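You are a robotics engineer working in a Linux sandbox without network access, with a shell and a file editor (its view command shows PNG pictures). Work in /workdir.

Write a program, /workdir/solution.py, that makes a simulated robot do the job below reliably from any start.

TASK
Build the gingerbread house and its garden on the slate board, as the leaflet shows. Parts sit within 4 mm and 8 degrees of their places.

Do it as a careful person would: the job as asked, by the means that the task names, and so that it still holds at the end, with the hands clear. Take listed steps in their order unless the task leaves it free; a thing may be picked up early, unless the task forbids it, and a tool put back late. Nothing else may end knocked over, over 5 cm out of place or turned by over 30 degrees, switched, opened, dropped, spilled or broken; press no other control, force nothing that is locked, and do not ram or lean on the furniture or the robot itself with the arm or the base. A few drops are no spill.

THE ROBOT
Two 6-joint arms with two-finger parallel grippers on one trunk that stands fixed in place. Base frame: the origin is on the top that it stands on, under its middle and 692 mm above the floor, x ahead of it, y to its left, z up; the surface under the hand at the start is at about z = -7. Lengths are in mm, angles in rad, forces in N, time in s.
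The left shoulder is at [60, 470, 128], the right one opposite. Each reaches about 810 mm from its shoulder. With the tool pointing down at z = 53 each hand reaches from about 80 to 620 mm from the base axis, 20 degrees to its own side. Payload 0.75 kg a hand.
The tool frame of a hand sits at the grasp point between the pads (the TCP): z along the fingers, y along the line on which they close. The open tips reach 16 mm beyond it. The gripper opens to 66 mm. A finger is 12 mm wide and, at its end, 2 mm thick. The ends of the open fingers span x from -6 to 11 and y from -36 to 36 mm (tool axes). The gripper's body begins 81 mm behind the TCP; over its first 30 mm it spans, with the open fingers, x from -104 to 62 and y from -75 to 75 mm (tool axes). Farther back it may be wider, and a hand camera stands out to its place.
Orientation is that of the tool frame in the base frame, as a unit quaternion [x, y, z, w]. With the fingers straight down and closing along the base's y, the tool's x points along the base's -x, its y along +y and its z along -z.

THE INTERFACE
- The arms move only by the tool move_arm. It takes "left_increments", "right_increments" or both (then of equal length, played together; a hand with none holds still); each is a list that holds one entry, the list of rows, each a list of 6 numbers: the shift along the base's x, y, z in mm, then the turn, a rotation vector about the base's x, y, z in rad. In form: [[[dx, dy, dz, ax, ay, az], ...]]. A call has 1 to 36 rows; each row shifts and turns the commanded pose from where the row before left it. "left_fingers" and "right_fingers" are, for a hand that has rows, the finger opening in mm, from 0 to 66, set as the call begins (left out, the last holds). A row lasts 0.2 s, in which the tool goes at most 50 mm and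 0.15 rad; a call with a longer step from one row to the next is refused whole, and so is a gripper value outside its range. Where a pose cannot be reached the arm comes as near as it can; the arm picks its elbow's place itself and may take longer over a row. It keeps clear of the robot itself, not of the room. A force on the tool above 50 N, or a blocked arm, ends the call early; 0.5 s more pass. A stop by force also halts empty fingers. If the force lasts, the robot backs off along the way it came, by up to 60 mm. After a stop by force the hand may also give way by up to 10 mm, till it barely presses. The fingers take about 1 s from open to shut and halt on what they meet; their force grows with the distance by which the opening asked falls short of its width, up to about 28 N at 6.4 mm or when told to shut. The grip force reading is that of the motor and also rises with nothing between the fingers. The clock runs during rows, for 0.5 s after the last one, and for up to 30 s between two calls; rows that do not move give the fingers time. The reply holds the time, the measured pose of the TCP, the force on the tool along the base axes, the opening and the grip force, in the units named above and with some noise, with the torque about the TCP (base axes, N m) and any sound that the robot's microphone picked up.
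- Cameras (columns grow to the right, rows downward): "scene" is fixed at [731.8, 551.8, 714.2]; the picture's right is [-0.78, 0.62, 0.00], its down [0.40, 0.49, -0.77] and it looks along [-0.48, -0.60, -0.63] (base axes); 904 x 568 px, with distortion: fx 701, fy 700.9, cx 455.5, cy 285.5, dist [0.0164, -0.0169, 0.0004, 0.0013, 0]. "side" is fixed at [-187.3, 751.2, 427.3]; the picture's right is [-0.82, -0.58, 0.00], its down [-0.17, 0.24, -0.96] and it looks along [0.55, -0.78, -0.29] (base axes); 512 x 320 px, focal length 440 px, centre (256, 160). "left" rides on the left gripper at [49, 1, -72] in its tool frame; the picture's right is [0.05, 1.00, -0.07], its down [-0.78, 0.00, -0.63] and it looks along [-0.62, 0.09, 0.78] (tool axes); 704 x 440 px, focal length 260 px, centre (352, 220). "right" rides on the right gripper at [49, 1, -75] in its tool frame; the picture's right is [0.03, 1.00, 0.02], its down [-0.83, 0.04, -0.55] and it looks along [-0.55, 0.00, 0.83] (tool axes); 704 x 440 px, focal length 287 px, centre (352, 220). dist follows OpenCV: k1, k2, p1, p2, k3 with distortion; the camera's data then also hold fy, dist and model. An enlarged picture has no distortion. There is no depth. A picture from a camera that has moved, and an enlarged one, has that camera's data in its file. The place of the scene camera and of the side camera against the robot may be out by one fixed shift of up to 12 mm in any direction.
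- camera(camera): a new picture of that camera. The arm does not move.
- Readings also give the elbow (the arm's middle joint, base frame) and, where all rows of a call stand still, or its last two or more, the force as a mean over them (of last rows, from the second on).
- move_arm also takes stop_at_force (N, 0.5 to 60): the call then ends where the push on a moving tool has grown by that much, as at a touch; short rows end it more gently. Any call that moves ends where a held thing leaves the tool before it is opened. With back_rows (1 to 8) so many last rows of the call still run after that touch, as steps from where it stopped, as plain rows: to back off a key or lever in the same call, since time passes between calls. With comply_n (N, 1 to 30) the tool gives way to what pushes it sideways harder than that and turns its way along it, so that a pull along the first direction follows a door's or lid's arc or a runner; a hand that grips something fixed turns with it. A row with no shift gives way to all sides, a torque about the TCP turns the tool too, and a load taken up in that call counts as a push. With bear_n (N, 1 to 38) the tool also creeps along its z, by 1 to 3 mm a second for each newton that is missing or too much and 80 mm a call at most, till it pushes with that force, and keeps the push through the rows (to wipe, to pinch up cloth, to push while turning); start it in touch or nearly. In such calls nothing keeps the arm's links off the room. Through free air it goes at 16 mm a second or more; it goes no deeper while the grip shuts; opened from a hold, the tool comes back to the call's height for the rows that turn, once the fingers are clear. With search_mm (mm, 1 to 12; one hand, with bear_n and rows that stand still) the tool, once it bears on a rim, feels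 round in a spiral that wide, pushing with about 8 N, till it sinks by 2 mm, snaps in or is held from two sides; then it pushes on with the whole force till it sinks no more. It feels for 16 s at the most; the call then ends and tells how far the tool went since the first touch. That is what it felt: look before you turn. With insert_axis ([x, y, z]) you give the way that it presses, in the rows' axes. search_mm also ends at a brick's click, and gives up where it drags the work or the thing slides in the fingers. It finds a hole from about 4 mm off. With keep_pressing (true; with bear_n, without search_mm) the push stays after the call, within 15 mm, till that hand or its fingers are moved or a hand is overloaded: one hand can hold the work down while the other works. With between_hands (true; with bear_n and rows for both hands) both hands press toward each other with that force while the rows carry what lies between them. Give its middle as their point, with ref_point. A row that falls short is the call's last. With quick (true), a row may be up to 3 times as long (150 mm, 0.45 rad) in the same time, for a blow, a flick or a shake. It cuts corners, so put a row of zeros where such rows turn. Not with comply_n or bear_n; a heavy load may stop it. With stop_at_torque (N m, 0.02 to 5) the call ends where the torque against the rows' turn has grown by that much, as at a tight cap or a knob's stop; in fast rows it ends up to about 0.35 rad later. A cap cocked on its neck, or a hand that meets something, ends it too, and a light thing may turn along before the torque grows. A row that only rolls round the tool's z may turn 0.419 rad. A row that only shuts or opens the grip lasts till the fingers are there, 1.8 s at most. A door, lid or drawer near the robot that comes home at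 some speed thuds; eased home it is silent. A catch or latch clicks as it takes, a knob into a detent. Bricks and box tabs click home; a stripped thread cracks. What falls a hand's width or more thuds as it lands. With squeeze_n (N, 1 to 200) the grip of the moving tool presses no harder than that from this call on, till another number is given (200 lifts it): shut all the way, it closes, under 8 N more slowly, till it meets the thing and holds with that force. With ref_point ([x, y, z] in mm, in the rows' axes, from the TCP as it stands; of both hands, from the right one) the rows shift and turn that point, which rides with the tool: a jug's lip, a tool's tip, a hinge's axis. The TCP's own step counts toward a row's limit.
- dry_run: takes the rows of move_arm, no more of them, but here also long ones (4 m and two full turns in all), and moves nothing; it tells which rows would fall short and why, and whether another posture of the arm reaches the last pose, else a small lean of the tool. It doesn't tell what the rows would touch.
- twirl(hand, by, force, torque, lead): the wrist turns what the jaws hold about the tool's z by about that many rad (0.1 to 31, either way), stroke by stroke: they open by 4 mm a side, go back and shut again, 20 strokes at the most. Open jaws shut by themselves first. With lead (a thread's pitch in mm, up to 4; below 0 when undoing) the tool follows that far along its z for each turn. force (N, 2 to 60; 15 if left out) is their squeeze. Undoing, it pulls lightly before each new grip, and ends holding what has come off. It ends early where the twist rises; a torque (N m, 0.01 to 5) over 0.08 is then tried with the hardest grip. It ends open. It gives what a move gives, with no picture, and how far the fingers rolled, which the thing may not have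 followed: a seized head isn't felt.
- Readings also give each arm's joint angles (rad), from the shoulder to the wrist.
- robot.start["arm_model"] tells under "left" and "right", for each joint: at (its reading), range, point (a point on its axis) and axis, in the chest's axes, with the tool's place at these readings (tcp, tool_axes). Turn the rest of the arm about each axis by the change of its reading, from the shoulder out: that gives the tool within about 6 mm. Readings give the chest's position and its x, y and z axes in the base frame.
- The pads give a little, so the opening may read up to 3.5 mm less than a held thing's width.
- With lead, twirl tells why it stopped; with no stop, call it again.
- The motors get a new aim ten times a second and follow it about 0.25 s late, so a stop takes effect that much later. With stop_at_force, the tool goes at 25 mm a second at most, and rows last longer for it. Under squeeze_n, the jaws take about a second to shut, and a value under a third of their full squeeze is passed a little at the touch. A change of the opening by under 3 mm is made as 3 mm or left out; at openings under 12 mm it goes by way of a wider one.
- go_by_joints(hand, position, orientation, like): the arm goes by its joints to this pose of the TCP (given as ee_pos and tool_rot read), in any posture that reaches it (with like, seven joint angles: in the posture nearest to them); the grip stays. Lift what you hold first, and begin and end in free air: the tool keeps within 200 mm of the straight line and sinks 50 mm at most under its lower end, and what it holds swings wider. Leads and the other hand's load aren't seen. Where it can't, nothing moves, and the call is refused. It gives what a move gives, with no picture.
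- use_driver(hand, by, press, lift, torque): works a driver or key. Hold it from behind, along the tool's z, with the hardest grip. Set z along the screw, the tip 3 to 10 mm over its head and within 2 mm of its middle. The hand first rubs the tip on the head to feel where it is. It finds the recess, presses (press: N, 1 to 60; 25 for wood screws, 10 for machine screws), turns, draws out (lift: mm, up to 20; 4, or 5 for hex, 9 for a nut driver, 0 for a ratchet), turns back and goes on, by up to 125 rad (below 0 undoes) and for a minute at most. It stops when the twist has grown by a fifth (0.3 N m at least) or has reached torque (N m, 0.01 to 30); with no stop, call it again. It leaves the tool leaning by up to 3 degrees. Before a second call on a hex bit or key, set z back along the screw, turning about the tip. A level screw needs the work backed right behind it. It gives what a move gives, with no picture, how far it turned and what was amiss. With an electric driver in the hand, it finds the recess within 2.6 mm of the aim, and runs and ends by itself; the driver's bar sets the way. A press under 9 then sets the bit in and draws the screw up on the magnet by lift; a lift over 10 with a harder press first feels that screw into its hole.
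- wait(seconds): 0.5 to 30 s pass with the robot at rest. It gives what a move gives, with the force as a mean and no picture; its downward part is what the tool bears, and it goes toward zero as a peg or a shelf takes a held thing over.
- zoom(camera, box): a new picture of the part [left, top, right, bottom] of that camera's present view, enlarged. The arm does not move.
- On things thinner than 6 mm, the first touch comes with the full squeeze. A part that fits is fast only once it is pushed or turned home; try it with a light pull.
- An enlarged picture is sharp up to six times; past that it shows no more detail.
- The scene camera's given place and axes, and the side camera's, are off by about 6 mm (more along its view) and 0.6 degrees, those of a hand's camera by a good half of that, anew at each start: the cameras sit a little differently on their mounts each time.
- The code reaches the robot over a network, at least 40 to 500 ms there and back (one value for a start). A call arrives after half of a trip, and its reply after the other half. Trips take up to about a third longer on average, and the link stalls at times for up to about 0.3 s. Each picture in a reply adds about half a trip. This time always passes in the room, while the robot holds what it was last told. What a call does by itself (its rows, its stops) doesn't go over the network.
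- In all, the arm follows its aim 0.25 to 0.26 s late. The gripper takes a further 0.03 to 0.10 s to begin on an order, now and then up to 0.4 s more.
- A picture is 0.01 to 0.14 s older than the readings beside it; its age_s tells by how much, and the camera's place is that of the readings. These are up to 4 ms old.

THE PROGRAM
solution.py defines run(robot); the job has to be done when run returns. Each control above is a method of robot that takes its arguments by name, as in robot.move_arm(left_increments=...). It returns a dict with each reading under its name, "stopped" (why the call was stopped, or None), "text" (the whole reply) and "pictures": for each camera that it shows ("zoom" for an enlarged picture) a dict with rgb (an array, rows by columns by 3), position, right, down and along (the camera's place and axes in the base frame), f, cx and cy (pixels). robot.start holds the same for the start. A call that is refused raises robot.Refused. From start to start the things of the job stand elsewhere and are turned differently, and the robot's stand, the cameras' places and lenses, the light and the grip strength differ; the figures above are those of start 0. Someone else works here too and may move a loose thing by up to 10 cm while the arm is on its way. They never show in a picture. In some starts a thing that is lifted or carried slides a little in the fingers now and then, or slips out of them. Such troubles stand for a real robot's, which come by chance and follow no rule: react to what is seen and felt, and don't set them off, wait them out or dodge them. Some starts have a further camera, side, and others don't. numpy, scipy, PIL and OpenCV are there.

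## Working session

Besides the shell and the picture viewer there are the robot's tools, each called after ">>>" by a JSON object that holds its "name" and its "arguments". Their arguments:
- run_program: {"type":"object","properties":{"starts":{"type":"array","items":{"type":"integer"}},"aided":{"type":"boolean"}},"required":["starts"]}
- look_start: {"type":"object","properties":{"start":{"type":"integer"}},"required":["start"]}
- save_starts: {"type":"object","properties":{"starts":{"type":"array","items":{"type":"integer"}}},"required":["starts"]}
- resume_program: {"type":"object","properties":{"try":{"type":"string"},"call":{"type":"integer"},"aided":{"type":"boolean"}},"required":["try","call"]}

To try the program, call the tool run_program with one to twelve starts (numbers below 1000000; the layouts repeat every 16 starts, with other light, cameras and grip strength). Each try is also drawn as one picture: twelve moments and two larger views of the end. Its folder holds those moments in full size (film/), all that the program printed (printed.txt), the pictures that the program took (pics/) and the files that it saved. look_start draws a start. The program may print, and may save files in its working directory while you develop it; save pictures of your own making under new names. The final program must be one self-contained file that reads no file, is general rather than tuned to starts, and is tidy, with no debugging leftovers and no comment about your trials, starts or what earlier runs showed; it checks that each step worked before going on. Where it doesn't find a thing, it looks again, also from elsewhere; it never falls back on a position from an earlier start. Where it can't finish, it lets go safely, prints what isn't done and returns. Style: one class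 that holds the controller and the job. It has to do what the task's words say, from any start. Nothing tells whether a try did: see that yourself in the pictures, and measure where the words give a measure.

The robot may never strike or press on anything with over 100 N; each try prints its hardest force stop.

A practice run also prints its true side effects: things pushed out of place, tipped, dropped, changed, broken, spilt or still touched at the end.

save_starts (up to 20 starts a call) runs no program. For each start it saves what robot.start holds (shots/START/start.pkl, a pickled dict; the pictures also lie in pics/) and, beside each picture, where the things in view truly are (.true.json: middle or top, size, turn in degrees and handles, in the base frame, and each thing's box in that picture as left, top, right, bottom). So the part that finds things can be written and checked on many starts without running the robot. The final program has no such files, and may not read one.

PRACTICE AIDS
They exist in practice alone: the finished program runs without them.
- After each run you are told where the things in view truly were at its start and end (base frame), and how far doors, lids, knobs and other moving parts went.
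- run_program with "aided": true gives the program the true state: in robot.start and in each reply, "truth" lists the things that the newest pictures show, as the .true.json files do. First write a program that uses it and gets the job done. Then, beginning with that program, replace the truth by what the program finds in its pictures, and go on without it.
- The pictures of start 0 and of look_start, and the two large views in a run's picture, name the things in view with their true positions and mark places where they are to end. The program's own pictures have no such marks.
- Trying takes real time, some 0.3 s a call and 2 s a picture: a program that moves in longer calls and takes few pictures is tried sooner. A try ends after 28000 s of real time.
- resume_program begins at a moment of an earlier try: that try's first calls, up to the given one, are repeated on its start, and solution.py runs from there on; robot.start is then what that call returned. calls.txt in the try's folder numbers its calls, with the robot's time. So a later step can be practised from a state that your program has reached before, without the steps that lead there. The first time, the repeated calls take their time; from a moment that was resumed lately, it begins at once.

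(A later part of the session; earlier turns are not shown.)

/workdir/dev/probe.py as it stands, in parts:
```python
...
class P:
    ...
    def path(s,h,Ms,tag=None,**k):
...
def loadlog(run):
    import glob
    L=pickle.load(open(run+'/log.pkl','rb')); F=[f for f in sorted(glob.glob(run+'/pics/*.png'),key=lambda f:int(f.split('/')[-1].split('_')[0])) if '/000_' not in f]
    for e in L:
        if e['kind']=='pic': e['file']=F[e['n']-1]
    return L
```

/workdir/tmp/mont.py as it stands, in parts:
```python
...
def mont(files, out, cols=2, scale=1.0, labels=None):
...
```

>>> {"name": "run_program", "arguments": {"starts": [96,97,98,99,100,101,102,103,104,105,106,107], "aided": true}}

```text
start 96: the program ran to its end; ended at 20 s after 33 calls; force stops 0; side effects: none; picture: runs/009_start96/film.png
truly, at the start (base frame, mm): slate board middle [302.0, -55.0, 2.0], turned -90.0 degrees; gingerbread side wall middle [154.0, 290.0, 45.0], turned 91.0 degrees; gingerbread side wall middle [278.0, 291.0, 45.0], turned -89.0 degrees; gingerbread gable middle [237.0, 291.0, 71.0], turned 91.0 degrees; gingerbread gable middle [361.0, 292.0, 71.0], turned 91.0 degrees; gingerbread lower tree half middle [415.0, -312.0, 47.0], turned 96.0 degrees; gingerbread lower tree half middle [454.0, -309.0, 47.0], turned -84.0 degrees; gingerbread upper tree half middle [339.0, -320.0, 47.0], turned 96.0 degrees; gingerbread upper tree half middle [377.0, -316.0, 47.0], turned -84.0 degrees; gingerbread fence middle [223.0, -331.0, 26.0], turned 96.0 degrees; gingerbread fence middle [262.0, -327.0, 26.0], turned 96.0 degrees; gingerbread toadstool middle [300.0, -324.0, 29.0], turned 96.0 degrees; gingerbread roof panel middle [195.0, 290.0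, 49.0], turned 91.0 degrees; gingerbread roof panel middle [319.0, 292.0, 49.0], turned -89.0 degrees; candy stick middle [177.0, -188.0, 8.0], turned -159.0 degrees; coconut milk tin middle [478.0, 174.0, 43.0], turned -137.0 degrees
truly, at the end (base frame, mm): slate board middle [302.0, -55.0, 2.0], turned -90.0 degrees; gingerbread side wall middle [154.0, 290.0, 45.0], turned 91.0 degrees; gingerbread side wall middle [278.0, 291.0, 45.0], turned -89.0 degrees; gingerbread gable middle [237.0, 291.0, 71.0], turned 91.0 degrees; gingerbread gable middle [361.0, 292.0, 71.0], turned 91.0 degrees; gingerbread lower tree half middle [415.0, -312.0, 47.0], turned 96.0 degrees; gingerbread lower tree half middle [454.0, -309.0, 47.0], turned -84.0 degrees; gingerbread upper tree half middle [339.0, -320.0, 47.0], turned 96.0 degrees; gingerbread upper tree half middle [377.0, -316.0, 47.0], turned -84.0 degrees; gingerbread fence middle [223.0, -331.0, 26.0], turned 96.0 degrees; gingerbread fence middle [262.0, -327.0, 26.0], turned 96.0 degrees; gingerbread toadstool middle [300.0, -324.0, 29.0], turned 96.0 degrees; gingerbread roof panel middle [195.0, 290.0, 49.0], turned 91.0 degrees; gingerbread roof panel middle [319.0, 292.0, 49.0], turned -89.0 degrees; candy stick middle [177.0, -188.0, 8.0], turned -159.0 degrees; narrow biscuit rack middle [339.0, -320.0, 6.0], turned -84.0 degrees

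start 97: the program ran to its end; ended at 21 s after 33 calls; force stops 0; side effects: none; picture: runs/009_start97/film.png
truly, at the start (base frame, mm): slate board middle [323.0, 74.0, 3.0], turned -96.0 degrees; gingerbread side wall middle [269.0, 426.0, 49.0], turned 109.0 degrees; gingerbread side wall middle [312.0, 440.0, 49.0], turned 109.0 degrees; gingerbread gable middle [439.0, 483.0, 78.0], turned 109.0 degrees; gingerbread gable middle [482.0, 497.0, 78.0], turned 109.0 degrees; gingerbread lower tree half middle [304.0, -214.0, 51.0], turned 94.0 degrees; gingerbread lower tree half middle [387.0, -208.0, 51.0], turned -86.0 degrees; gingerbread upper tree half middle [346.0, -211.0, 51.0], turned -86.0 degrees; gingerbread upper tree half middle [429.0, -205.0, 51.0], turned 94.0 degrees; gingerbread fence middle [179.0, -223.0, 28.0], turned 94.0 degrees; gingerbread fence middle [221.0, -220.0, 28.0], turned 94.0 degrees; gingerbread toadstool middle [262.0, -217.0, 32.0], turned 94.0 degrees; gingerbread roof panel middle [354.0, 454.0, 53.0], turned 109.0 degrees; gingerbread roof panel middle [397.0, 468.0, 53.0], turned 109.0 degrees; candy stick middle [358.0, -346.0, -1.0], turned 20.0 degrees; narrow biscuit rack middle [304.0, -214.0, 7.0], turned -86.0 degrees
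truly, at the end (base frame, mm): slate board middle [323.0, 74.0, 3.0], turned -96.0 degrees; gingerbread side wall middle [269.0, 426.0, 49.0], turned 109.0 degrees; gingerbread side wall middle [312.0, 440.0, 49.0], turned 109.0 degrees; gingerbread gable middle [439.0, 483.0, 78.0], turned 109.0 degrees; gingerbread gable middle [482.0, 497.0, 78.0], turned 109.0 degrees; gingerbread lower tree half middle [304.0, -214.0, 51.0], turned 94.0 degrees; gingerbread lower tree half middle [387.0, -208.0, 51.0], turned -86.0 degrees; gingerbread upper tree half middle [346.0, -211.0, 51.0], turned -86.0 degrees; gingerbread upper tree half middle [429.0, -205.0, 51.0], turned 94.0 degrees; gingerbread fence middle [179.0, -223.0, 28.0], turned 94.0 degrees; gingerbread fence middle [221.0, -220.0, 28.0], turned 94.0 degrees; gingerbread toadstool middle [262.0, -217.0, 32.0], turned 94.0 degrees; gingerbread roof panel middle [354.0, 454.0, 53.0], turned 109.0 degrees; gingerbread roof panel middle [397.0, 468.0, 53.0], turned 109.0 degrees; candy stick middle [358.0, -346.0, -1.0], turned 20.0 degrees; stick rest middle [340.0, -295.0, 5.0], turned -84.0 degrees

start 98: the program ran to its end; ended at 21 s after 33 calls; force stops 0; side effects: none; picture: runs/009_start98/film.png
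truly, at the start (base frame, mm): slate board middle [335.0, -97.0, 2.0], turned 159.0 degrees; gingerbread side wall middle [262.0, -391.0, 46.0], turned 92.0 degrees; gingerbread side wall middle [304.0, -389.0, 46.0], turned 91.0 degrees; gingerbread gable middle [346.0, -388.0, 73.0], turned 92.0 degrees; gingerbread gable middle [430.0, -385.0, 73.0], turned 92.0 degrees; gingerbread lower tree half middle [423.0, 180.0, 48.0], turned 103.0 degrees; gingerbread lower tree half middle [538.0, 205.0, 48.0], turned -77.0 degrees; gingerbread upper tree half middle [461.0, 188.0, 48.0], turned 103.0 degrees; gingerbread upper tree half middle [500.0, 197.0, 48.0], turned -77.0 degrees; gingerbread fence middle [308.0, 154.0, 26.0], turned 103.0 degrees; gingerbread fence middle [346.0, 163.0, 26.0], turned 103.0 degrees; gingerbread toadstool middle [385.0, 171.0, 30.0], turned 103.0 degrees; gingerbread roof panel middle [472.0, -384.0, 50.0], turned 92.0 degrees; gingerbread roof panel middle [388.0, -387.0, 50.0], turned 92.0 degrees; candy stick middle [64.0, -285.0, -1.0], turned 176.0 degrees; narrow biscuit rack middle [423.0, 180.0, 7.0], turned -77.0 degrees
truly, at the end (base frame, mm): slate board middle [335.0, -97.0, 2.0], turned 159.0 degrees; gingerbread side wall middle [262.0, -391.0, 46.0], turned 92.0 degrees; gingerbread side wall middle [304.0, -389.0, 46.0], turned 91.0 degrees; gingerbread gable middle [346.0, -388.0, 73.0], turned 92.0 degrees; gingerbread gable middle [430.0, -385.0, 73.0], turned 92.0 degrees; gingerbread lower tree half middle [423.0, 180.0, 48.0], turned 103.0 degrees; gingerbread lower tree half middle [538.0, 205.0, 48.0], turned -77.0 degrees; gingerbread upper tree half middle [461.0, 188.0, 48.0], turned 103.0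 degrees; gingerbread upper tree half middle [500.0, 197.0, 48.0], turned -77.0 degrees; gingerbread fence middle [308.0, 154.0, 26.0], turned 103.0 degrees; gingerbread fence middle [346.0, 163.0, 26.0], turned 103.0 degrees; gingerbread toadstool middle [385.0, 171.0, 30.0], turned 103.0 degrees; gingerbread roof panel middle [472.0, -384.0, 50.0], turned 92.0 degrees; gingerbread roof panel middle [388.0, -387.0, 50.0], turned 92.0 degrees; candy stick middle [64.0, -285.0, -1.0], turned 176.0 degrees; wide biscuit rack middle [367.0, -387.0, 7.0], turned -88.0 degrees

start 99: the program ran to its end; ended at 21 s after 33 calls; force stops 0; side effects: none; picture: runs/009_start99/film.png
truly, at the start (base frame, mm): slate board middle [233.0, -8.0, 9.0], turned 91.0 degrees; gingerbread side wall middle [158.0, 234.0, 53.0], turned 117.0 degrees; gingerbread side wall middle [196.0, 253.0, 53.0], turned 117.0 degrees; gingerbread gable middle [308.0, 311.0, 80.0], turned 117.0 degrees; gingerbread gable middle [345.0, 331.0, 80.0], turned 117.0 degrees; gingerbread lower tree half middle [333.0, -259.0, 55.0], turned 96.0 degrees; gingerbread lower tree half middle [450.0, -246.0, 55.0], turned 96.0 degrees; gingerbread upper tree half middle [411.0, -250.0, 55.0], turned 96.0 degrees; gingerbread upper tree half middle [372.0, -255.0, 55.0], turned 96.0 degrees; gingerbread fence middle [216.0, -272.0, 33.0], turned 96.0 degrees; gingerbread fence middle [255.0, -268.0, 33.0], turned 96.0 degrees; gingerbread toadstool middle [294.0, -263.0, 36.0], turned 96.0 degrees; gingerbread roof panel middle [233.0, 272.0, 57.0], turned 117.0 degrees; gingerbread roof panel middle [271.0, 292.0, 57.0], turned 117.0 degrees; candy stick middle [278.0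, -420.0, 6.0], turned 8.0 degrees; narrow biscuit rack middle [333.0, -259.0, 13.0], turned -84.0 degrees
truly, at the end (base frame, mm): slate board middle [233.0, -8.0, 9.0], turned 91.0 degrees; gingerbread side wall middle [158.0, 234.0, 53.0], turned 117.0 degrees; gingerbread side wall middle [196.0, 253.0, 53.0], turned 117.0 degrees; gingerbread gable middle [308.0, 311.0, 80.0], turned 117.0 degrees; gingerbread gable middle [345.0, 331.0, 80.0], turned 117.0 degrees; gingerbread lower tree half middle [333.0, -259.0, 55.0], turned 96.0 degrees; gingerbread lower tree half middle [450.0, -246.0, 55.0], turned 96.0 degrees; gingerbread upper tree half middle [411.0, -250.0, 55.0], turned 96.0 degrees; gingerbread upper tree half middle [372.0, -255.0, 55.0], turned 96.0 degrees; gingerbread fence middle [216.0, -272.0, 33.0], turned 96.0 degrees; gingerbread fence middle [255.0, -268.0, 33.0], turned 96.0 degrees; gingerbread toadstool middle [294.0, -263.0, 36.0], turned 96.0 degrees; gingerbread roof panel middle [233.0, 272.0, 57.0], turned 117.0 degrees; gingerbread roof panel middle [271.0, 292.0, 57.0], turned 117.0 degrees; candy stick middle [278.0, -420.0, 6.0], turned 8.0 degrees; stick rest middle [296.0, -346.0, 13.0], turned -81.0 degrees

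start 100: the program ran to its end; ended at 30 s after 33 calls; force stops 0; side effects: none; picture: runs/009_start100/film.png
truly, at the start (base frame, mm): slate board middle [245.0, 96.0, 1.0], turned 98.0 degrees; gingerbread side wall middle [345.0, 401.0, 47.0], turned -73.0 degrees; gingerbread side wall middle [260.0, 376.0, 47.0], turned 107.0 degrees; gingerbread gable middle [387.0, 414.0, 75.0], turned 107.0 degrees; gingerbread gable middle [430.0, 426.0, 75.0], turned 107.0 degrees; gingerbread lower tree half middle [399.0, -222.0, 49.0], turned 89.0 degrees; gingerbread lower tree half middle [358.0, -221.0, 49.0], turned 89.0 degrees; gingerbread upper tree half middle [316.0, -220.0, 49.0], turned 89.0 degrees; gingerbread upper tree half middle [440.0, -222.0, 49.0], turned 89.0 degrees; gingerbread fence middle [193.0, -218.0, 26.0], turned 89.0 degrees; gingerbread fence middle [234.0, -219.0, 26.0], turned 89.0 degrees; gingerbread toadstool middle [275.0, -219.0, 30.0], turned 89.0 degrees; gingerbread roof panel middle [302.0, 388.0, 51.0], turned 107.0 degrees; gingerbread roof panel middle [217.0, 363.0, 51.0], turned -73.0 degrees; candy stick middle [216.0, -344.0, -3.0], turned -31.0 degrees; narrow biscuit rack middle [316.0, -220.0, 5.0], turned -91.0 degrees
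truly, at the end (base frame, mm): slate board middle [245.0, 96.0, 1.0], turned 98.0 degrees; gingerbread side wall middle [345.0, 401.0, 47.0], turned -73.0 degrees; gingerbread side wall middle [260.0, 376.0, 47.0], turned 107.0 degrees; gingerbread gable middle [387.0, 414.0, 75.0], turned 107.0 degrees; gingerbread gable middle [430.0, 426.0, 75.0], turned 107.0 degrees; gingerbread lower tree half middle [399.0, -222.0, 49.0], turned 89.0 degrees; gingerbread lower tree half middle [358.0, -221.0, 49.0], turned 89.0 degrees; gingerbread upper tree half middle [316.0, -220.0, 49.0], turned 89.0 degrees; gingerbread upper tree half middle [440.0, -222.0, 49.0], turned 89.0 degrees; gingerbread fence middle [193.0, -218.0, 26.0], turned 89.0 degrees; gingerbread fence middle [234.0, -219.0, 26.0], turned 89.0 degrees; gingerbread toadstool middle [275.0, -219.0, 30.0], turned 89.0 degrees; gingerbread roof panel middle [302.0, 388.0, 51.0], turned 107.0 degrees; gingerbread roof panel middle [217.0, 363.0, 51.0], turned -73.0 degrees; candy stick middle [216.0, -344.0, -3.0], turned -31.0 degrees; wide biscuit rack middle [323.0, 395.0, 5.0], turned -73.0 degrees

start 101: the program ran to its end; ended at 23 s after 33 calls; force stops 0; side effects: none; picture: runs/009_start101/film.png
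truly, at the start (base frame, mm): slate board middle [301.0, -78.0, 4.0], turned -73.0 degrees; gingerbread side wall middle [129.0, 252.0, 48.0], turned 80.0 degrees; gingerbread side wall middle [170.0, 245.0, 48.0], turned 80.0 degrees; gingerbread gable middle [294.0, 223.0, 74.0], turned 80.0 degrees; gingerbread gable middle [335.0, 216.0, 74.0], turned 80.0 degrees; gingerbread lower tree half middle [350.0, -330.0, 50.0], turned 95.0 degrees; gingerbread lower tree half middle [466.0, -319.0, 50.0], turned -85.0 degrees; gingerbread upper tree half middle [428.0, -323.0, 50.0], turned 95.0 degrees; gingerbread upper tree half middle [389.0, -326.0, 50.0], turned -85.0 degrees; gingerbread fence middle [234.0, -340.0, 28.0], turned 95.0 degrees; gingerbread fence middle [273.0, -337.0, 28.0], turned 95.0 degrees; gingerbread toadstool middle [311.0, -316.0, 32.0], turned 95.0 degrees; gingerbread roof panel middle [211.0, 238.0, 52.0], turned 80.0 degrees; gingerbread roof panel middle [252.0, 231.0, 52.0], turned 80.0 degrees; candy stick middle [127.0, -272.0, 1.0], turned -8.0 degrees; rooibos box middle [539.0, -30.0, 50.0], turned 121.0 degrees
truly, at the end (base frame, mm): slate board middle [301.0, -78.0, 4.0], turned -73.0 degrees; gingerbread side wall middle [129.0, 252.0, 48.0], turned 80.0 degrees; gingerbread side wall middle [170.0, 245.0, 48.0], turned 80.0 degrees; gingerbread gable middle [294.0, 223.0, 74.0], turned 80.0 degrees; gingerbread gable middle [335.0, 216.0, 74.0], turned 80.0 degrees; gingerbread lower tree half middle [350.0, -330.0, 50.0], turned 95.0 degrees; gingerbread lower tree half middle [466.0, -319.0, 50.0], turned -85.0 degrees; gingerbread upper tree half middle [428.0, -323.0, 50.0], turned 95.0 degrees; gingerbread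 upper tree half middle [389.0, -326.0, 50.0], turned -85.0 degrees; gingerbread fence middle [234.0, -340.0, 28.0], turned 95.0 degrees; gingerbread fence middle [273.0, -337.0, 28.0], turned 95.0 degrees; gingerbread toadstool middle [311.0, -316.0, 32.0], turned 95.0 degrees; gingerbread roof panel middle [211.0, 238.0, 52.0], turned 80.0 degrees; gingerbread roof panel middle [252.0, 231.0, 52.0], turned 80.0 degrees; candy stick middle [127.0, -272.0, 1.0], turned -8.0 degrees; hob cream bottle middle [381.0, -458.0, 110.0], turned 82.0 degrees

start 102: the program ran to its end; ended at 32 s after 33 calls; force stops 0; side effects: none; picture: runs/009_start102/film.png
truly, at the start (base frame, mm): slate board middle [233.0, 16.0, -1.0], turned -87.0 degrees; gingerbread side wall middle [230.0, 277.0, 41.0], turned -82.0 degrees; gingerbread side wall middle [270.0, 283.0, 41.0], turned 98.0 degrees; gingerbread gable middle [310.0, 288.0, 67.0], turned 98.0 degrees; gingerbread gable middle [150.0, 266.0, 67.0], turned -82.0 degrees; gingerbread lower tree half middle [309.0, -231.0, 43.0], turned 99.0 degrees; gingerbread lower tree half middle [346.0, -225.0, 43.0], turned 99.0 degrees; gingerbread upper tree half middle [383.0, -218.0, 43.0], turned 99.0 degrees; gingerbread upper tree half middle [420.0, -212.0, 43.0], turned 99.0 degrees; gingerbread fence middle [198.0, -249.0, 22.0], turned 99.0 degrees; gingerbread fence middle [235.0, -243.0, 22.0], turned 99.0 degrees; gingerbread toadstool middle [272.0, -237.0, 25.0], turned 99.0 degrees; gingerbread roof panel middle [351.0, 294.0, 45.0], turned 98.0 degrees; gingerbread roof panel middle [190.0, 272.0, 45.0], turned 98.0 degrees; candy stick middle [306.0, -312.0, -4.0], turned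 -180.0 degrees; narrow biscuit rack middle [309.0, -231.0, 3.0], turned -81.0 degrees
truly, at the end (base frame, mm): slate board middle [233.0, 16.0, -1.0], turned -87.0 degrees; gingerbread side wall middle [230.0, 277.0, 41.0], turned -82.0 degrees; gingerbread side wall middle [270.0, 283.0, 41.0], turned 98.0 degrees; gingerbread gable middle [310.0, 288.0, 67.0], turned 98.0 degrees; gingerbread gable middle [150.0, 266.0, 67.0], turned -82.0 degrees; gingerbread lower tree half middle [309.0, -231.0, 43.0], turned 99.0 degrees; gingerbread lower tree half middle [346.0, -225.0, 43.0], turned 99.0 degrees; gingerbread upper tree half middle [383.0, -218.0, 43.0], turned 99.0 degrees; gingerbread upper tree half middle [420.0, -212.0, 43.0], turned 99.0 degrees; gingerbread fence middle [198.0, -249.0, 22.0], turned 99.0 degrees; gingerbread fence middle [235.0, -243.0, 22.0], turned 99.0 degrees; gingerbread toadstool middle [272.0, -237.0, 25.0], turned 99.0 degrees; gingerbread roof panel middle [351.0, 294.0, 45.0], turned 98.0 degrees; gingerbread roof panel middle [190.0, 272.0, 45.0], turned 98.0 degrees; candy stick middle [306.0, -312.0, -4.0], turned -180.0 degrees; stick rest middle [324.0, -367.0, 3.0], turned 47.0 degrees

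start 103: the program ran to its end; ended at 32 s after 33 calls; force stops 0; side effects: none; picture: runs/009_start103/film.png
truly, at the start (base frame, mm): slate board middle [298.0, -59.0, 5.0], turned 175.0 degrees; gingerbread side wall middle [273.0, 297.0, 48.0], turned 73.0 degrees; gingerbread side wall middle [390.0, 260.0, 48.0], turned 73.0 degrees; gingerbread gable middle [429.0, 248.0, 74.0], turned 73.0 degrees; gingerbread gable middle [468.0, 236.0, 74.0], turned 73.0 degrees; gingerbread lower tree half middle [450.0, -314.0, 50.0], turned 72.0 degrees; gingerbread lower tree half middle [413.0, -303.0, 50.0], turned 72.0 degrees; gingerbread upper tree half middle [377.0, -291.0, 50.0], turned 72.0 degrees; gingerbread upper tree half middle [486.0, -326.0, 50.0], turned 72.0 degrees; gingerbread fence middle [268.0, -257.0, 29.0], turned 72.0 degrees; gingerbread fence middle [304.0, -268.0, 29.0], turned 72.0 degrees; gingerbread toadstool middle [341.0, -280.0, 32.0], turned 72.0 degrees; gingerbread roof panel middle [351.0, 272.0, 52.0], turned 73.0 degrees; gingerbread roof panel middle [312.0, 285.0, 52.0], turned 73.0 degrees; candy stick middle [143.0, -289.0, 2.0], turned 31.0 degrees; narrow biscuit rack middle [377.0, -291.0, 10.0], turned -108.0 degrees
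truly, at the end (base frame, mm): slate board middle [298.0, -59.0, 5.0], turned 175.0 degrees; gingerbread side wall middle [273.0, 297.0, 48.0], turned 73.0 degrees; gingerbread side wall middle [390.0, 260.0, 48.0], turned 73.0 degrees; gingerbread gable middle [429.0, 248.0, 74.0], turned 73.0 degrees; gingerbread gable middle [468.0, 236.0, 74.0], turned 73.0 degrees; gingerbread lower tree half middle [450.0, -314.0, 50.0], turned 72.0 degrees; gingerbread lower tree half middle [413.0, -303.0, 50.0], turned 72.0 degrees; gingerbread upper tree half middle [377.0, -291.0, 50.0], turned 72.0 degrees; gingerbread upper tree half middle [486.0, -326.0, 50.0], turned 72.0 degrees; gingerbread fence middle [268.0, -257.0, 29.0], turned 72.0 degrees; gingerbread fence middle [304.0, -268.0, 29.0], turned 72.0 degrees; gingerbread toadstool middle [341.0, -280.0, 32.0], turned 72.0 degrees; gingerbread roof panel middle [351.0, 272.0, 52.0], turned 73.0 degrees; gingerbread roof panel middle [312.0, 285.0, 52.0], turned 73.0 degrees; candy stick middle [143.0, -289.0, 2.0], turned 31.0 degrees; pepper mill middle [347.0, 458.0, 89.0], turned -110.0 degrees

start 104: the program ran to its end; ended at 24 s after 33 calls; force stops 0; side effects: none; picture: runs/009_start104/film.png
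truly, at the start (base frame, mm): slate board middle [431.0, 82.0, 1.0], turned -94.0 degrees; gingerbread side wall middle [370.0, 395.0, 47.0], turned -112.0 degrees; gingerbread side wall middle [329.0, 411.0, 47.0], turned -112.0 degrees; gingerbread gable middle [411.0, 379.0, 75.0], turned 68.0 degrees; gingerbread gable middle [452.0, 363.0, 75.0], turned 68.0 degrees; gingerbread lower tree half middle [453.0, -176.0, 49.0], turned -89.0 degrees; gingerbread lower tree half middle [412.0, -177.0, 49.0], turned 91.0 degrees; gingerbread upper tree half middle [371.0, -178.0, 49.0], turned -89.0 degrees; gingerbread upper tree half middle [494.0, -175.0, 49.0], turned 92.0 degrees; gingerbread fence middle [249.0, -181.0, 27.0], turned 91.0 degrees; gingerbread fence middle [290.0, -180.0, 27.0], turned 91.0 degrees; gingerbread toadstool middle [330.0, -179.0, 30.0], turned 91.0 degrees; gingerbread roof panel middle [288.0, 428.0, 51.0], turned -112.0 degrees; gingerbread roof panel middle [247.0, 444.0, 51.0], turned -112.0 degrees; candy stick middle [153.0, -81.0, -2.0], turned 71.0 degrees; narrow biscuit rack middle [371.0, -178.0, 6.0], turned -89.0 degrees
truly, at the end (base frame, mm): slate board middle [431.0, 82.0, 1.0], turned -94.0 degrees; gingerbread side wall middle [370.0, 395.0, 47.0], turned -112.0 degrees; gingerbread side wall middle [329.0, 411.0, 47.0], turned -112.0 degrees; gingerbread gable middle [411.0, 379.0, 75.0], turned 68.0 degrees; gingerbread gable middle [452.0, 363.0, 75.0], turned 68.0 degrees; gingerbread lower tree half middle [453.0, -176.0, 49.0], turned -89.0 degrees; gingerbread lower tree half middle [412.0, -177.0, 49.0], turned 91.0 degrees; gingerbread upper tree half middle [371.0, -178.0, 49.0], turned -89.0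 degrees; gingerbread upper tree half middle [494.0, -175.0, 49.0], turned 92.0 degrees; gingerbread fence middle [249.0, -181.0, 27.0], turned 91.0 degrees; gingerbread fence middle [290.0, -180.0, 27.0], turned 91.0 degrees; gingerbread toadstool middle [330.0, -179.0, 30.0], turned 91.0 degrees; gingerbread roof panel middle [288.0, 428.0, 51.0], turned -112.0 degrees; gingerbread roof panel middle [247.0, 444.0, 51.0], turned -112.0 degrees; candy stick middle [153.0, -81.0, -2.0], turned 71.0 degrees; wide biscuit rack middle [350.0, 403.0, 6.0], turned -112.0 degrees

start 105: the program ran to its end; ended at 25 s after 33 calls; force stops 0; side effects: none; picture: runs/009_start105/film.png
truly, at the start (base frame, mm): slate board middle [256.0, -51.0, 1.0], turned 162.0 degrees; gingerbread side wall middle [319.0, 283.0, 46.0], turned -87.0 degrees; gingerbread side wall middle [276.0, 281.0, 46.0], turned -87.0 degrees; gingerbread gable middle [362.0, 285.0, 73.0], turned 93.0 degrees; gingerbread gable middle [406.0, 287.0, 73.0], turned 93.0 degrees; gingerbread lower tree half middle [590.0, -303.0, 48.0], turned -84.0 degrees; gingerbread lower tree half middle [550.0, -308.0, 48.0], turned -84.0 degrees; gingerbread upper tree half middle [470.0, -316.0, 48.0], turned 96.0 degrees; gingerbread upper tree half middle [510.0, -312.0, 48.0], turned 96.0 degrees; gingerbread fence middle [349.0, -330.0, 26.0], turned 96.0 degrees; gingerbread fence middle [389.0, -325.0, 26.0], turned 96.0 degrees; gingerbread toadstool middle [429.0, -321.0, 29.0], turned 96.0 degrees; gingerbread roof panel middle [189.0, 278.0, 50.0], turned 93.0 degrees; gingerbread roof panel middle [232.0, 279.0, 50.0], turned 93.0 degrees; candy stick middle [296.0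, -387.0, -3.0], turned 87.0 degrees; wide biscuit rack middle [297.0, 282.0, 5.0], turned -87.0 degrees
truly, at the end (base frame, mm): slate board middle [256.0, -51.0, 1.0], turned 162.0 degrees; gingerbread side wall middle [319.0, 283.0, 46.0], turned -87.0 degrees; gingerbread side wall middle [276.0, 281.0, 46.0], turned -87.0 degrees; gingerbread gable middle [362.0, 285.0, 73.0], turned 93.0 degrees; gingerbread gable middle [406.0, 287.0, 73.0], turned 93.0 degrees; gingerbread lower tree half middle [590.0, -303.0, 48.0], turned -84.0 degrees; gingerbread lower tree half middle [550.0, -308.0, 48.0], turned -84.0 degrees; gingerbread upper tree half middle [470.0, -316.0, 48.0], turned 96.0 degrees; gingerbread upper tree half middle [510.0, -312.0, 48.0], turned 96.0 degrees; gingerbread fence middle [349.0, -330.0, 26.0], turned 96.0 degrees; gingerbread fence middle [389.0, -325.0, 26.0], turned 96.0 degrees; gingerbread toadstool middle [429.0, -321.0, 29.0], turned 96.0 degrees; gingerbread roof panel middle [189.0, 278.0, 50.0], turned 93.0 degrees; gingerbread roof panel middle [232.0, 279.0, 50.0], turned 93.0 degrees; candy stick middle [296.0, -387.0, -3.0], turned 87.0 degrees; wide biscuit rack middle [297.0, 282.0, 5.0], turned -87.0 degrees

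start 106: the program ran to its end; ended at 22 s after 33 calls; force stops 0; side effects: none; picture: runs/009_start106/film.png
truly, at the start (base frame, mm): slate board middle [335.0, -4.0, 0.0], turned -174.0 degrees; gingerbread side wall middle [311.0, -316.0, 47.0], turned 108.0 degrees; gingerbread side wall middle [353.0, -302.0, 47.0], turned -72.0 degrees; gingerbread gable middle [481.0, -262.0, 75.0], turned 108.0 degrees; gingerbread gable middle [523.0, -248.0, 75.0], turned 108.0 degrees; gingerbread lower tree half middle [269.0, 314.0, 49.0], turned 94.0 degrees; gingerbread lower tree half middle [310.0, 317.0, 49.0], turned 94.0 degrees; gingerbread upper tree half middle [352.0, 319.0, 49.0], turned 94.0 degrees; gingerbread upper tree half middle [393.0, 322.0, 49.0], turned 94.0 degrees; gingerbread fence middle [144.0, 306.0, 26.0], turned 94.0 degrees; gingerbread fence middle [186.0, 308.0, 26.0], turned 94.0 degrees; gingerbread toadstool middle [227.0, 311.0, 29.0], turned -84.0 degrees; gingerbread roof panel middle [396.0, -289.0, 51.0], turned 108.0 degrees; gingerbread roof panel middle [438.0, -275.0, 51.0], turned -72.0 degrees; candy stick middle [280.0, -454.0, -3.0], turned 17.0 degrees; wide biscuit rack middle [417.0, -282.0, 5.0], turned -72.0 degrees
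truly, at the end (base frame, mm): slate board middle [335.0, -4.0, 0.0], turned -174.0 degrees; gingerbread side wall middle [311.0, -316.0, 47.0], turned 108.0 degrees; gingerbread side wall middle [353.0, -302.0, 47.0], turned -72.0 degrees; gingerbread gable middle [481.0, -262.0, 75.0], turned 108.0 degrees; gingerbread gable middle [523.0, -248.0, 75.0], turned 108.0 degrees; gingerbread lower tree half middle [269.0, 314.0, 49.0], turned 94.0 degrees; gingerbread lower tree half middle [310.0, 317.0, 49.0], turned 94.0 degrees; gingerbread upper tree half middle [352.0, 319.0, 49.0], turned 94.0 degrees; gingerbread upper tree half middle [393.0, 322.0, 49.0], turned 94.0 degrees; gingerbread fence middle [144.0, 306.0, 26.0], turned 94.0 degrees; gingerbread fence middle [186.0, 308.0, 26.0], turned 94.0 degrees; gingerbread toadstool middle [227.0, 311.0, 29.0], turned -84.0 degrees; gingerbread roof panel middle [396.0, -289.0, 51.0], turned 108.0 degrees; gingerbread roof panel middle [438.0, -275.0, 51.0], turned -72.0 degrees; candy stick middle [280.0, -454.0, -3.0], turned 17.0 degrees; narrow biscuit rack middle [269.0, 314.0, 5.0], turned -86.0 degrees

start 107: the program ran to its end; ended at 38 s after 33 calls; force stops 0; side effects: none; picture: runs/009_start107/film.png
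truly, at the start (base frame, mm): slate board middle [279.0, -49.0, 9.0], turned -100.0 degrees; gingerbread side wall middle [185.0, 270.0, 53.0], turned 85.0 degrees; gingerbread side wall middle [227.0, 266.0, 53.0], turned 85.0 degrees; gingerbread gable middle [353.0, 255.0, 80.0], turned 85.0 degrees; gingerbread gable middle [395.0, 251.0, 80.0], turned 85.0 degrees; gingerbread lower tree half middle [386.0, -337.0, 55.0], turned 77.0 degrees; gingerbread lower tree half middle [349.0, -328.0, 55.0], turned 76.0 degrees; gingerbread upper tree half middle [424.0, -347.0, 55.0], turned 76.0 degrees; gingerbread upper tree half middle [311.0, -318.0, 55.0], turned 76.0 degrees; gingerbread fence middle [197.0, -289.0, 33.0], turned 76.0 degrees; gingerbread fence middle [235.0, -299.0, 33.0], turned 76.0 degrees; gingerbread toadstool middle [273.0, -309.0, 36.0], turned 76.0 degrees; gingerbread roof panel middle [269.0, 262.0, 57.0], turned 85.0 degrees; gingerbread roof panel middle [311.0, 259.0, 57.0], turned 85.0 degrees; candy stick middle [395.0, -460.0, 6.0], turned -63.0 degrees; narrow biscuit rack middle [311.0, -318.0, 14.0], turned -104.0 degrees
truly, at the end (base frame, mm): slate board middle [279.0, -49.0, 9.0], turned -100.0 degrees; gingerbread side wall middle [185.0, 270.0, 53.0], turned 85.0 degrees; gingerbread side wall middle [227.0, 266.0, 53.0], turned 85.0 degrees; gingerbread gable middle [353.0, 255.0, 80.0], turned 85.0 degrees; gingerbread gable middle [395.0, 251.0, 80.0], turned 85.0 degrees; gingerbread lower tree half middle [386.0, -337.0, 55.0], turned 77.0 degrees; gingerbread lower tree half middle [349.0, -328.0, 55.0], turned 76.0 degrees; gingerbread upper tree half middle [424.0, -347.0, 55.0], turned 76.0 degrees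; gingerbread upper tree half middle [311.0, -318.0, 55.0], turned 76.0 degrees; gingerbread fence middle [197.0, -289.0, 33.0], turned 76.0 degrees; gingerbread fence middle [235.0, -299.0, 33.0], turned 76.0 degrees; gingerbread toadstool middle [273.0, -309.0, 36.0], turned 76.0 degrees; gingerbread roof panel middle [269.0, 262.0, 57.0], turned 85.0 degrees; gingerbread roof panel middle [311.0, 259.0, 57.0], turned 85.0 degrees; candy stick middle [395.0, -460.0, 6.0], turned -63.0 degrees; narrow biscuit rack middle [311.0, -318.0, 14.0], turned -104.0 degrees
```

>>> {"name": "run_program", "arguments": {"starts": [108,109,110,111], "aided": true}}

```text
start 108: the program ran to its end; ended at 25 s after 33 calls; force stops 0; side effects: none; picture: runs/010_start108/film.png
truly, at the start (base frame, mm): slate board middle [204.0, 60.0, 1.0], turned 178.0 degrees; gingerbread side wall middle [373.0, 277.0, 43.0], turned 106.0 degrees; gingerbread side wall middle [412.0, 288.0, 43.0], turned 106.0 degrees; gingerbread gable middle [528.0, 321.0, 69.0], turned 106.0 degrees; gingerbread gable middle [566.0, 331.0, 69.0], turned 106.0 degrees; gingerbread lower tree half middle [219.0, -159.0, 45.0], turned 97.0 degrees; gingerbread lower tree half middle [256.0, -155.0, 45.0], turned 97.0 degrees; gingerbread upper tree half middle [293.0, -150.0, 45.0], turned 97.0 degrees; gingerbread upper tree half middle [330.0, -146.0, 45.0], turned 97.0 degrees; gingerbread fence middle [108.0, -173.0, 24.0], turned 97.0 degrees; gingerbread fence middle [145.0, -168.0, 24.0], turned 97.0 degrees; gingerbread toadstool middle [182.0, -164.0, 28.0], turned 97.0 degrees; gingerbread roof panel middle [450.0, 299.0, 47.0], turned 106.0 degrees; gingerbread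 roof panel middle [489.0, 310.0, 47.0], turned 106.0 degrees; candy stick middle [201.0, -305.0, -2.0], turned 14.0 degrees; wide biscuit rack middle [470.0, 304.0, 6.0], turned -74.0 degrees
truly, at the end (base frame, mm): slate board middle [204.0, 60.0, 1.0], turned 178.0 degrees; gingerbread side wall middle [373.0, 277.0, 43.0], turned 106.0 degrees; gingerbread side wall middle [412.0, 288.0, 43.0], turned 106.0 degrees; gingerbread gable middle [528.0, 321.0, 69.0], turned 106.0 degrees; gingerbread gable middle [566.0, 331.0, 69.0], turned 106.0 degrees; gingerbread lower tree half middle [219.0, -159.0, 45.0], turned 97.0 degrees; gingerbread lower tree half middle [256.0, -155.0, 45.0], turned 97.0 degrees; gingerbread upper tree half middle [293.0, -150.0, 45.0], turned 97.0 degrees; gingerbread upper tree half middle [330.0, -146.0, 45.0], turned 97.0 degrees; gingerbread fence middle [108.0, -173.0, 24.0], turned 97.0 degrees; gingerbread fence middle [145.0, -168.0, 24.0], turned 97.0 degrees; gingerbread toadstool middle [182.0, -164.0, 28.0], turned 97.0 degrees; gingerbread roof panel middle [450.0, 299.0, 47.0], turned 106.0 degrees; gingerbread roof panel middle [489.0, 310.0, 47.0], turned 106.0 degrees; candy stick middle [201.0, -305.0, -2.0], turned 14.0 degrees; stick rest middle [160.0, -270.0, 6.0], turned -69.0 degrees

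start 109: the program ran to its end; ended at 22 s after 33 calls; force stops 0; side effects: none; picture: runs/010_start109/film.png
truly, at the start (base frame, mm): slate board middle [221.0, 67.0, 1.0], turned -173.0 degrees; gingerbread side wall middle [281.0, 387.0, 46.0], turned 79.0 degrees; gingerbread side wall middle [366.0, 371.0, 46.0], turned -101.0 degrees; gingerbread gable middle [451.0, 355.0, 74.0], turned 79.0 degrees; gingerbread gable middle [494.0, 347.0, 74.0], turned 79.0 degrees; gingerbread lower tree half middle [556.0, -201.0, 48.0], turned -79.0 degrees; gingerbread lower tree half middle [516.0, -209.0, 48.0], turned 101.0 degrees; gingerbread upper tree half middle [476.0, -217.0, 48.0], turned 101.0 degrees; gingerbread upper tree half middle [437.0, -224.0, 48.0], turned -79.0 degrees; gingerbread fence middle [318.0, -247.0, 26.0], turned 101.0 degrees; gingerbread fence middle [358.0, -239.0, 26.0], turned 101.0 degrees; gingerbread toadstool middle [397.0, -232.0, 29.0], turned 101.0 degrees; gingerbread roof panel middle [323.0, 379.0, 50.0], turned -101.0 degrees; gingerbread roof panel middle [408.0, 363.0, 50.0], turned 79.0 degrees; candy stick middle [219.0, -89.0, 3.0], turned -139.0 degrees; wide biscuit rack middle [387.0, 367.0, 6.0], turned -101.0 degrees
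truly, at the end (base frame, mm): slate board middle [221.0, 67.0, 1.0], turned -173.0 degrees; gingerbread side wall middle [281.0, 387.0, 46.0], turned 79.0 degrees; gingerbread side wall middle [366.0, 371.0, 46.0], turned -101.0 degrees; gingerbread gable middle [451.0, 355.0, 74.0], turned 79.0 degrees; gingerbread gable middle [494.0, 347.0, 74.0], turned 79.0 degrees; gingerbread lower tree half middle [556.0, -201.0, 48.0], turned -79.0 degrees; gingerbread lower tree half middle [516.0, -209.0, 48.0], turned 101.0 degrees; gingerbread upper tree half middle [476.0, -217.0, 48.0], turned 101.0 degrees; gingerbread upper tree half middle [437.0, -224.0, 48.0], turned -79.0 degrees; gingerbread fence middle [318.0, -247.0, 26.0], turned 101.0 degrees; gingerbread fence middle [358.0, -239.0, 26.0], turned 101.0 degrees; gingerbread toadstool middle [397.0, -232.0, 29.0], turned 101.0 degrees; gingerbread roof panel middle [323.0, 379.0, 50.0], turned -101.0 degrees; gingerbread roof panel middle [408.0, 363.0, 50.0], turned 79.0 degrees; candy stick middle [219.0, -89.0, 3.0], turned -139.0 degrees; stick rest middle [327.0, -382.0, 3.0], turned -126.0 degrees

start 110: the program ran to its end; ended at 24 s after 33 calls; force stops 0; side effects: none; picture: runs/010_start110/film.png
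truly, at the start (base frame, mm): slate board middle [249.0, 94.0, 2.0], turned -111.0 degrees; gingerbread side wall middle [243.0, 419.0, 47.0], turned 97.0 degrees; gingerbread side wall middle [286.0, 424.0, 47.0], turned 97.0 degrees; gingerbread gable middle [416.0, 441.0, 75.0], turned 97.0 degrees; gingerbread gable middle [373.0, 436.0, 75.0], turned -83.0 degrees; gingerbread lower tree half middle [376.0, -192.0, 49.0], turned 102.0 degrees; gingerbread lower tree half middle [297.0, -209.0, 49.0], turned -78.0 degrees; gingerbread upper tree half middle [336.0, -201.0, 49.0], turned -78.0 degrees; gingerbread upper tree half middle [416.0, -184.0, 49.0], turned 102.0 degrees; gingerbread fence middle [177.0, -235.0, 27.0], turned 102.0 degrees; gingerbread fence middle [217.0, -227.0, 27.0], turned 102.0 degrees; gingerbread toadstool middle [257.0, -218.0, 30.0], turned 102.0 degrees; gingerbread roof panel middle [330.0, 430.0, 51.0], turned -83.0 degrees; gingerbread roof panel middle [460.0, 447.0, 51.0], turned -83.0 degrees; candy stick middle [319.0, -379.0, -2.0], turned 6.0 degrees; narrow biscuit rack middle [297.0, -209.0, 7.0], turned -78.0 degrees
truly, at the end (base frame, mm): slate board middle [249.0, 94.0, 2.0], turned -111.0 degrees; gingerbread side wall middle [243.0, 419.0, 47.0], turned 97.0 degrees; gingerbread side wall middle [286.0, 424.0, 47.0], turned 97.0 degrees; gingerbread gable middle [416.0, 441.0, 75.0], turned 97.0 degrees; gingerbread gable middle [373.0, 436.0, 75.0], turned -83.0 degrees; gingerbread lower tree half middle [376.0, -192.0, 49.0], turned 102.0 degrees; gingerbread lower tree half middle [297.0, -209.0, 49.0], turned -78.0 degrees; gingerbread upper tree half middle [336.0, -201.0, 49.0], turned -78.0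 degrees; gingerbread upper tree half middle [416.0, -184.0, 49.0], turned 102.0 degrees; gingerbread fence middle [177.0, -235.0, 27.0], turned 102.0 degrees; gingerbread fence middle [217.0, -227.0, 27.0], turned 102.0 degrees; gingerbread toadstool middle [257.0, -218.0, 30.0], turned 102.0 degrees; gingerbread roof panel middle [330.0, 430.0, 51.0], turned -83.0 degrees; gingerbread roof panel middle [460.0, 447.0, 51.0], turned -83.0 degrees; candy stick middle [319.0, -379.0, -2.0], turned 6.0 degrees; coconut milk tin middle [479.0, 269.0, 50.0], turned -20.0 degrees

start 111: the program ran to its end; ended at 22 s after 33 calls; force stops 0; side effects: none; picture: runs/010_start111/film.png
truly, at the start (base frame, mm): slate board middle [318.0, 66.0, 0.0], turned -6.0 degrees; gingerbread side wall middle [403.0, 369.0, 46.0], turned 106.0 degrees; gingerbread side wall middle [445.0, 381.0, 46.0], turned 106.0 degrees; gingerbread gable middle [488.0, 393.0, 74.0], turned 106.0 degrees; gingerbread gable middle [530.0, 405.0, 74.0], turned 106.0 degrees; gingerbread lower tree half middle [379.0, -215.0, 48.0], turned -84.0 degrees; gingerbread lower tree half middle [339.0, -220.0, 48.0], turned -84.0 degrees; gingerbread upper tree half middle [298.0, -224.0, 48.0], turned -84.0 degrees; gingerbread upper tree half middle [257.0, -229.0, 48.0], turned -84.0 degrees; gingerbread fence middle [135.0, -243.0, 25.0], turned 96.0 degrees; gingerbread fence middle [176.0, -238.0, 25.0], turned 96.0 degrees; gingerbread toadstool middle [217.0, -233.0, 29.0], turned 97.0 degrees; gingerbread roof panel middle [318.0, 345.0, 50.0], turned 106.0 degrees; gingerbread roof panel middle [361.0, 357.0, 50.0], turned 106.0 degrees; candy stick middle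 [250.0, -454.0, -3.0], turned 31.0 degrees; narrow biscuit rack middle [257.0, -229.0, 5.0], turned -84.0 degrees
truly, at the end (base frame, mm): slate board middle [318.0, 66.0, 0.0], turned -6.0 degrees; gingerbread side wall middle [403.0, 369.0, 46.0], turned 106.0 degrees; gingerbread side wall middle [445.0, 381.0, 46.0], turned 106.0 degrees; gingerbread gable middle [488.0, 393.0, 74.0], turned 106.0 degrees; gingerbread gable middle [530.0, 405.0, 74.0], turned 106.0 degrees; gingerbread lower tree half middle [379.0, -215.0, 48.0], turned -84.0 degrees; gingerbread lower tree half middle [339.0, -220.0, 48.0], turned -84.0 degrees; gingerbread upper tree half middle [298.0, -224.0, 48.0], turned -84.0 degrees; gingerbread upper tree half middle [257.0, -229.0, 48.0], turned -84.0 degrees; gingerbread fence middle [135.0, -243.0, 25.0], turned 96.0 degrees; gingerbread fence middle [176.0, -238.0, 25.0], turned 96.0 degrees; gingerbread toadstool middle [217.0, -233.0, 29.0], turned 97.0 degrees; gingerbread roof panel middle [318.0, 345.0, 50.0], turned 106.0 degrees; gingerbread roof panel middle [361.0, 357.0, 50.0], turned 106.0 degrees; candy stick middle [250.0, -454.0, -3.0], turned 31.0 degrees; stick rest middle [224.0, -368.0, 5.0], turned 92.0 degrees
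```

```bash
cd /workdir; python3 - <<'E'
import sys; sys.path[:0]=['dev','tmp']
from probe import *; from mont import mont
L=loadlog('runs/010_start108')
mont([e['file'] for e in L if e['kind']=='pic' and e['tag']=='survey']+[e['file'] for e in L if e['kind']=='pic' and e['tag']=='rack'][:4],'tmp/a.png',4,0.64)
E
```

```text
(no output)
```

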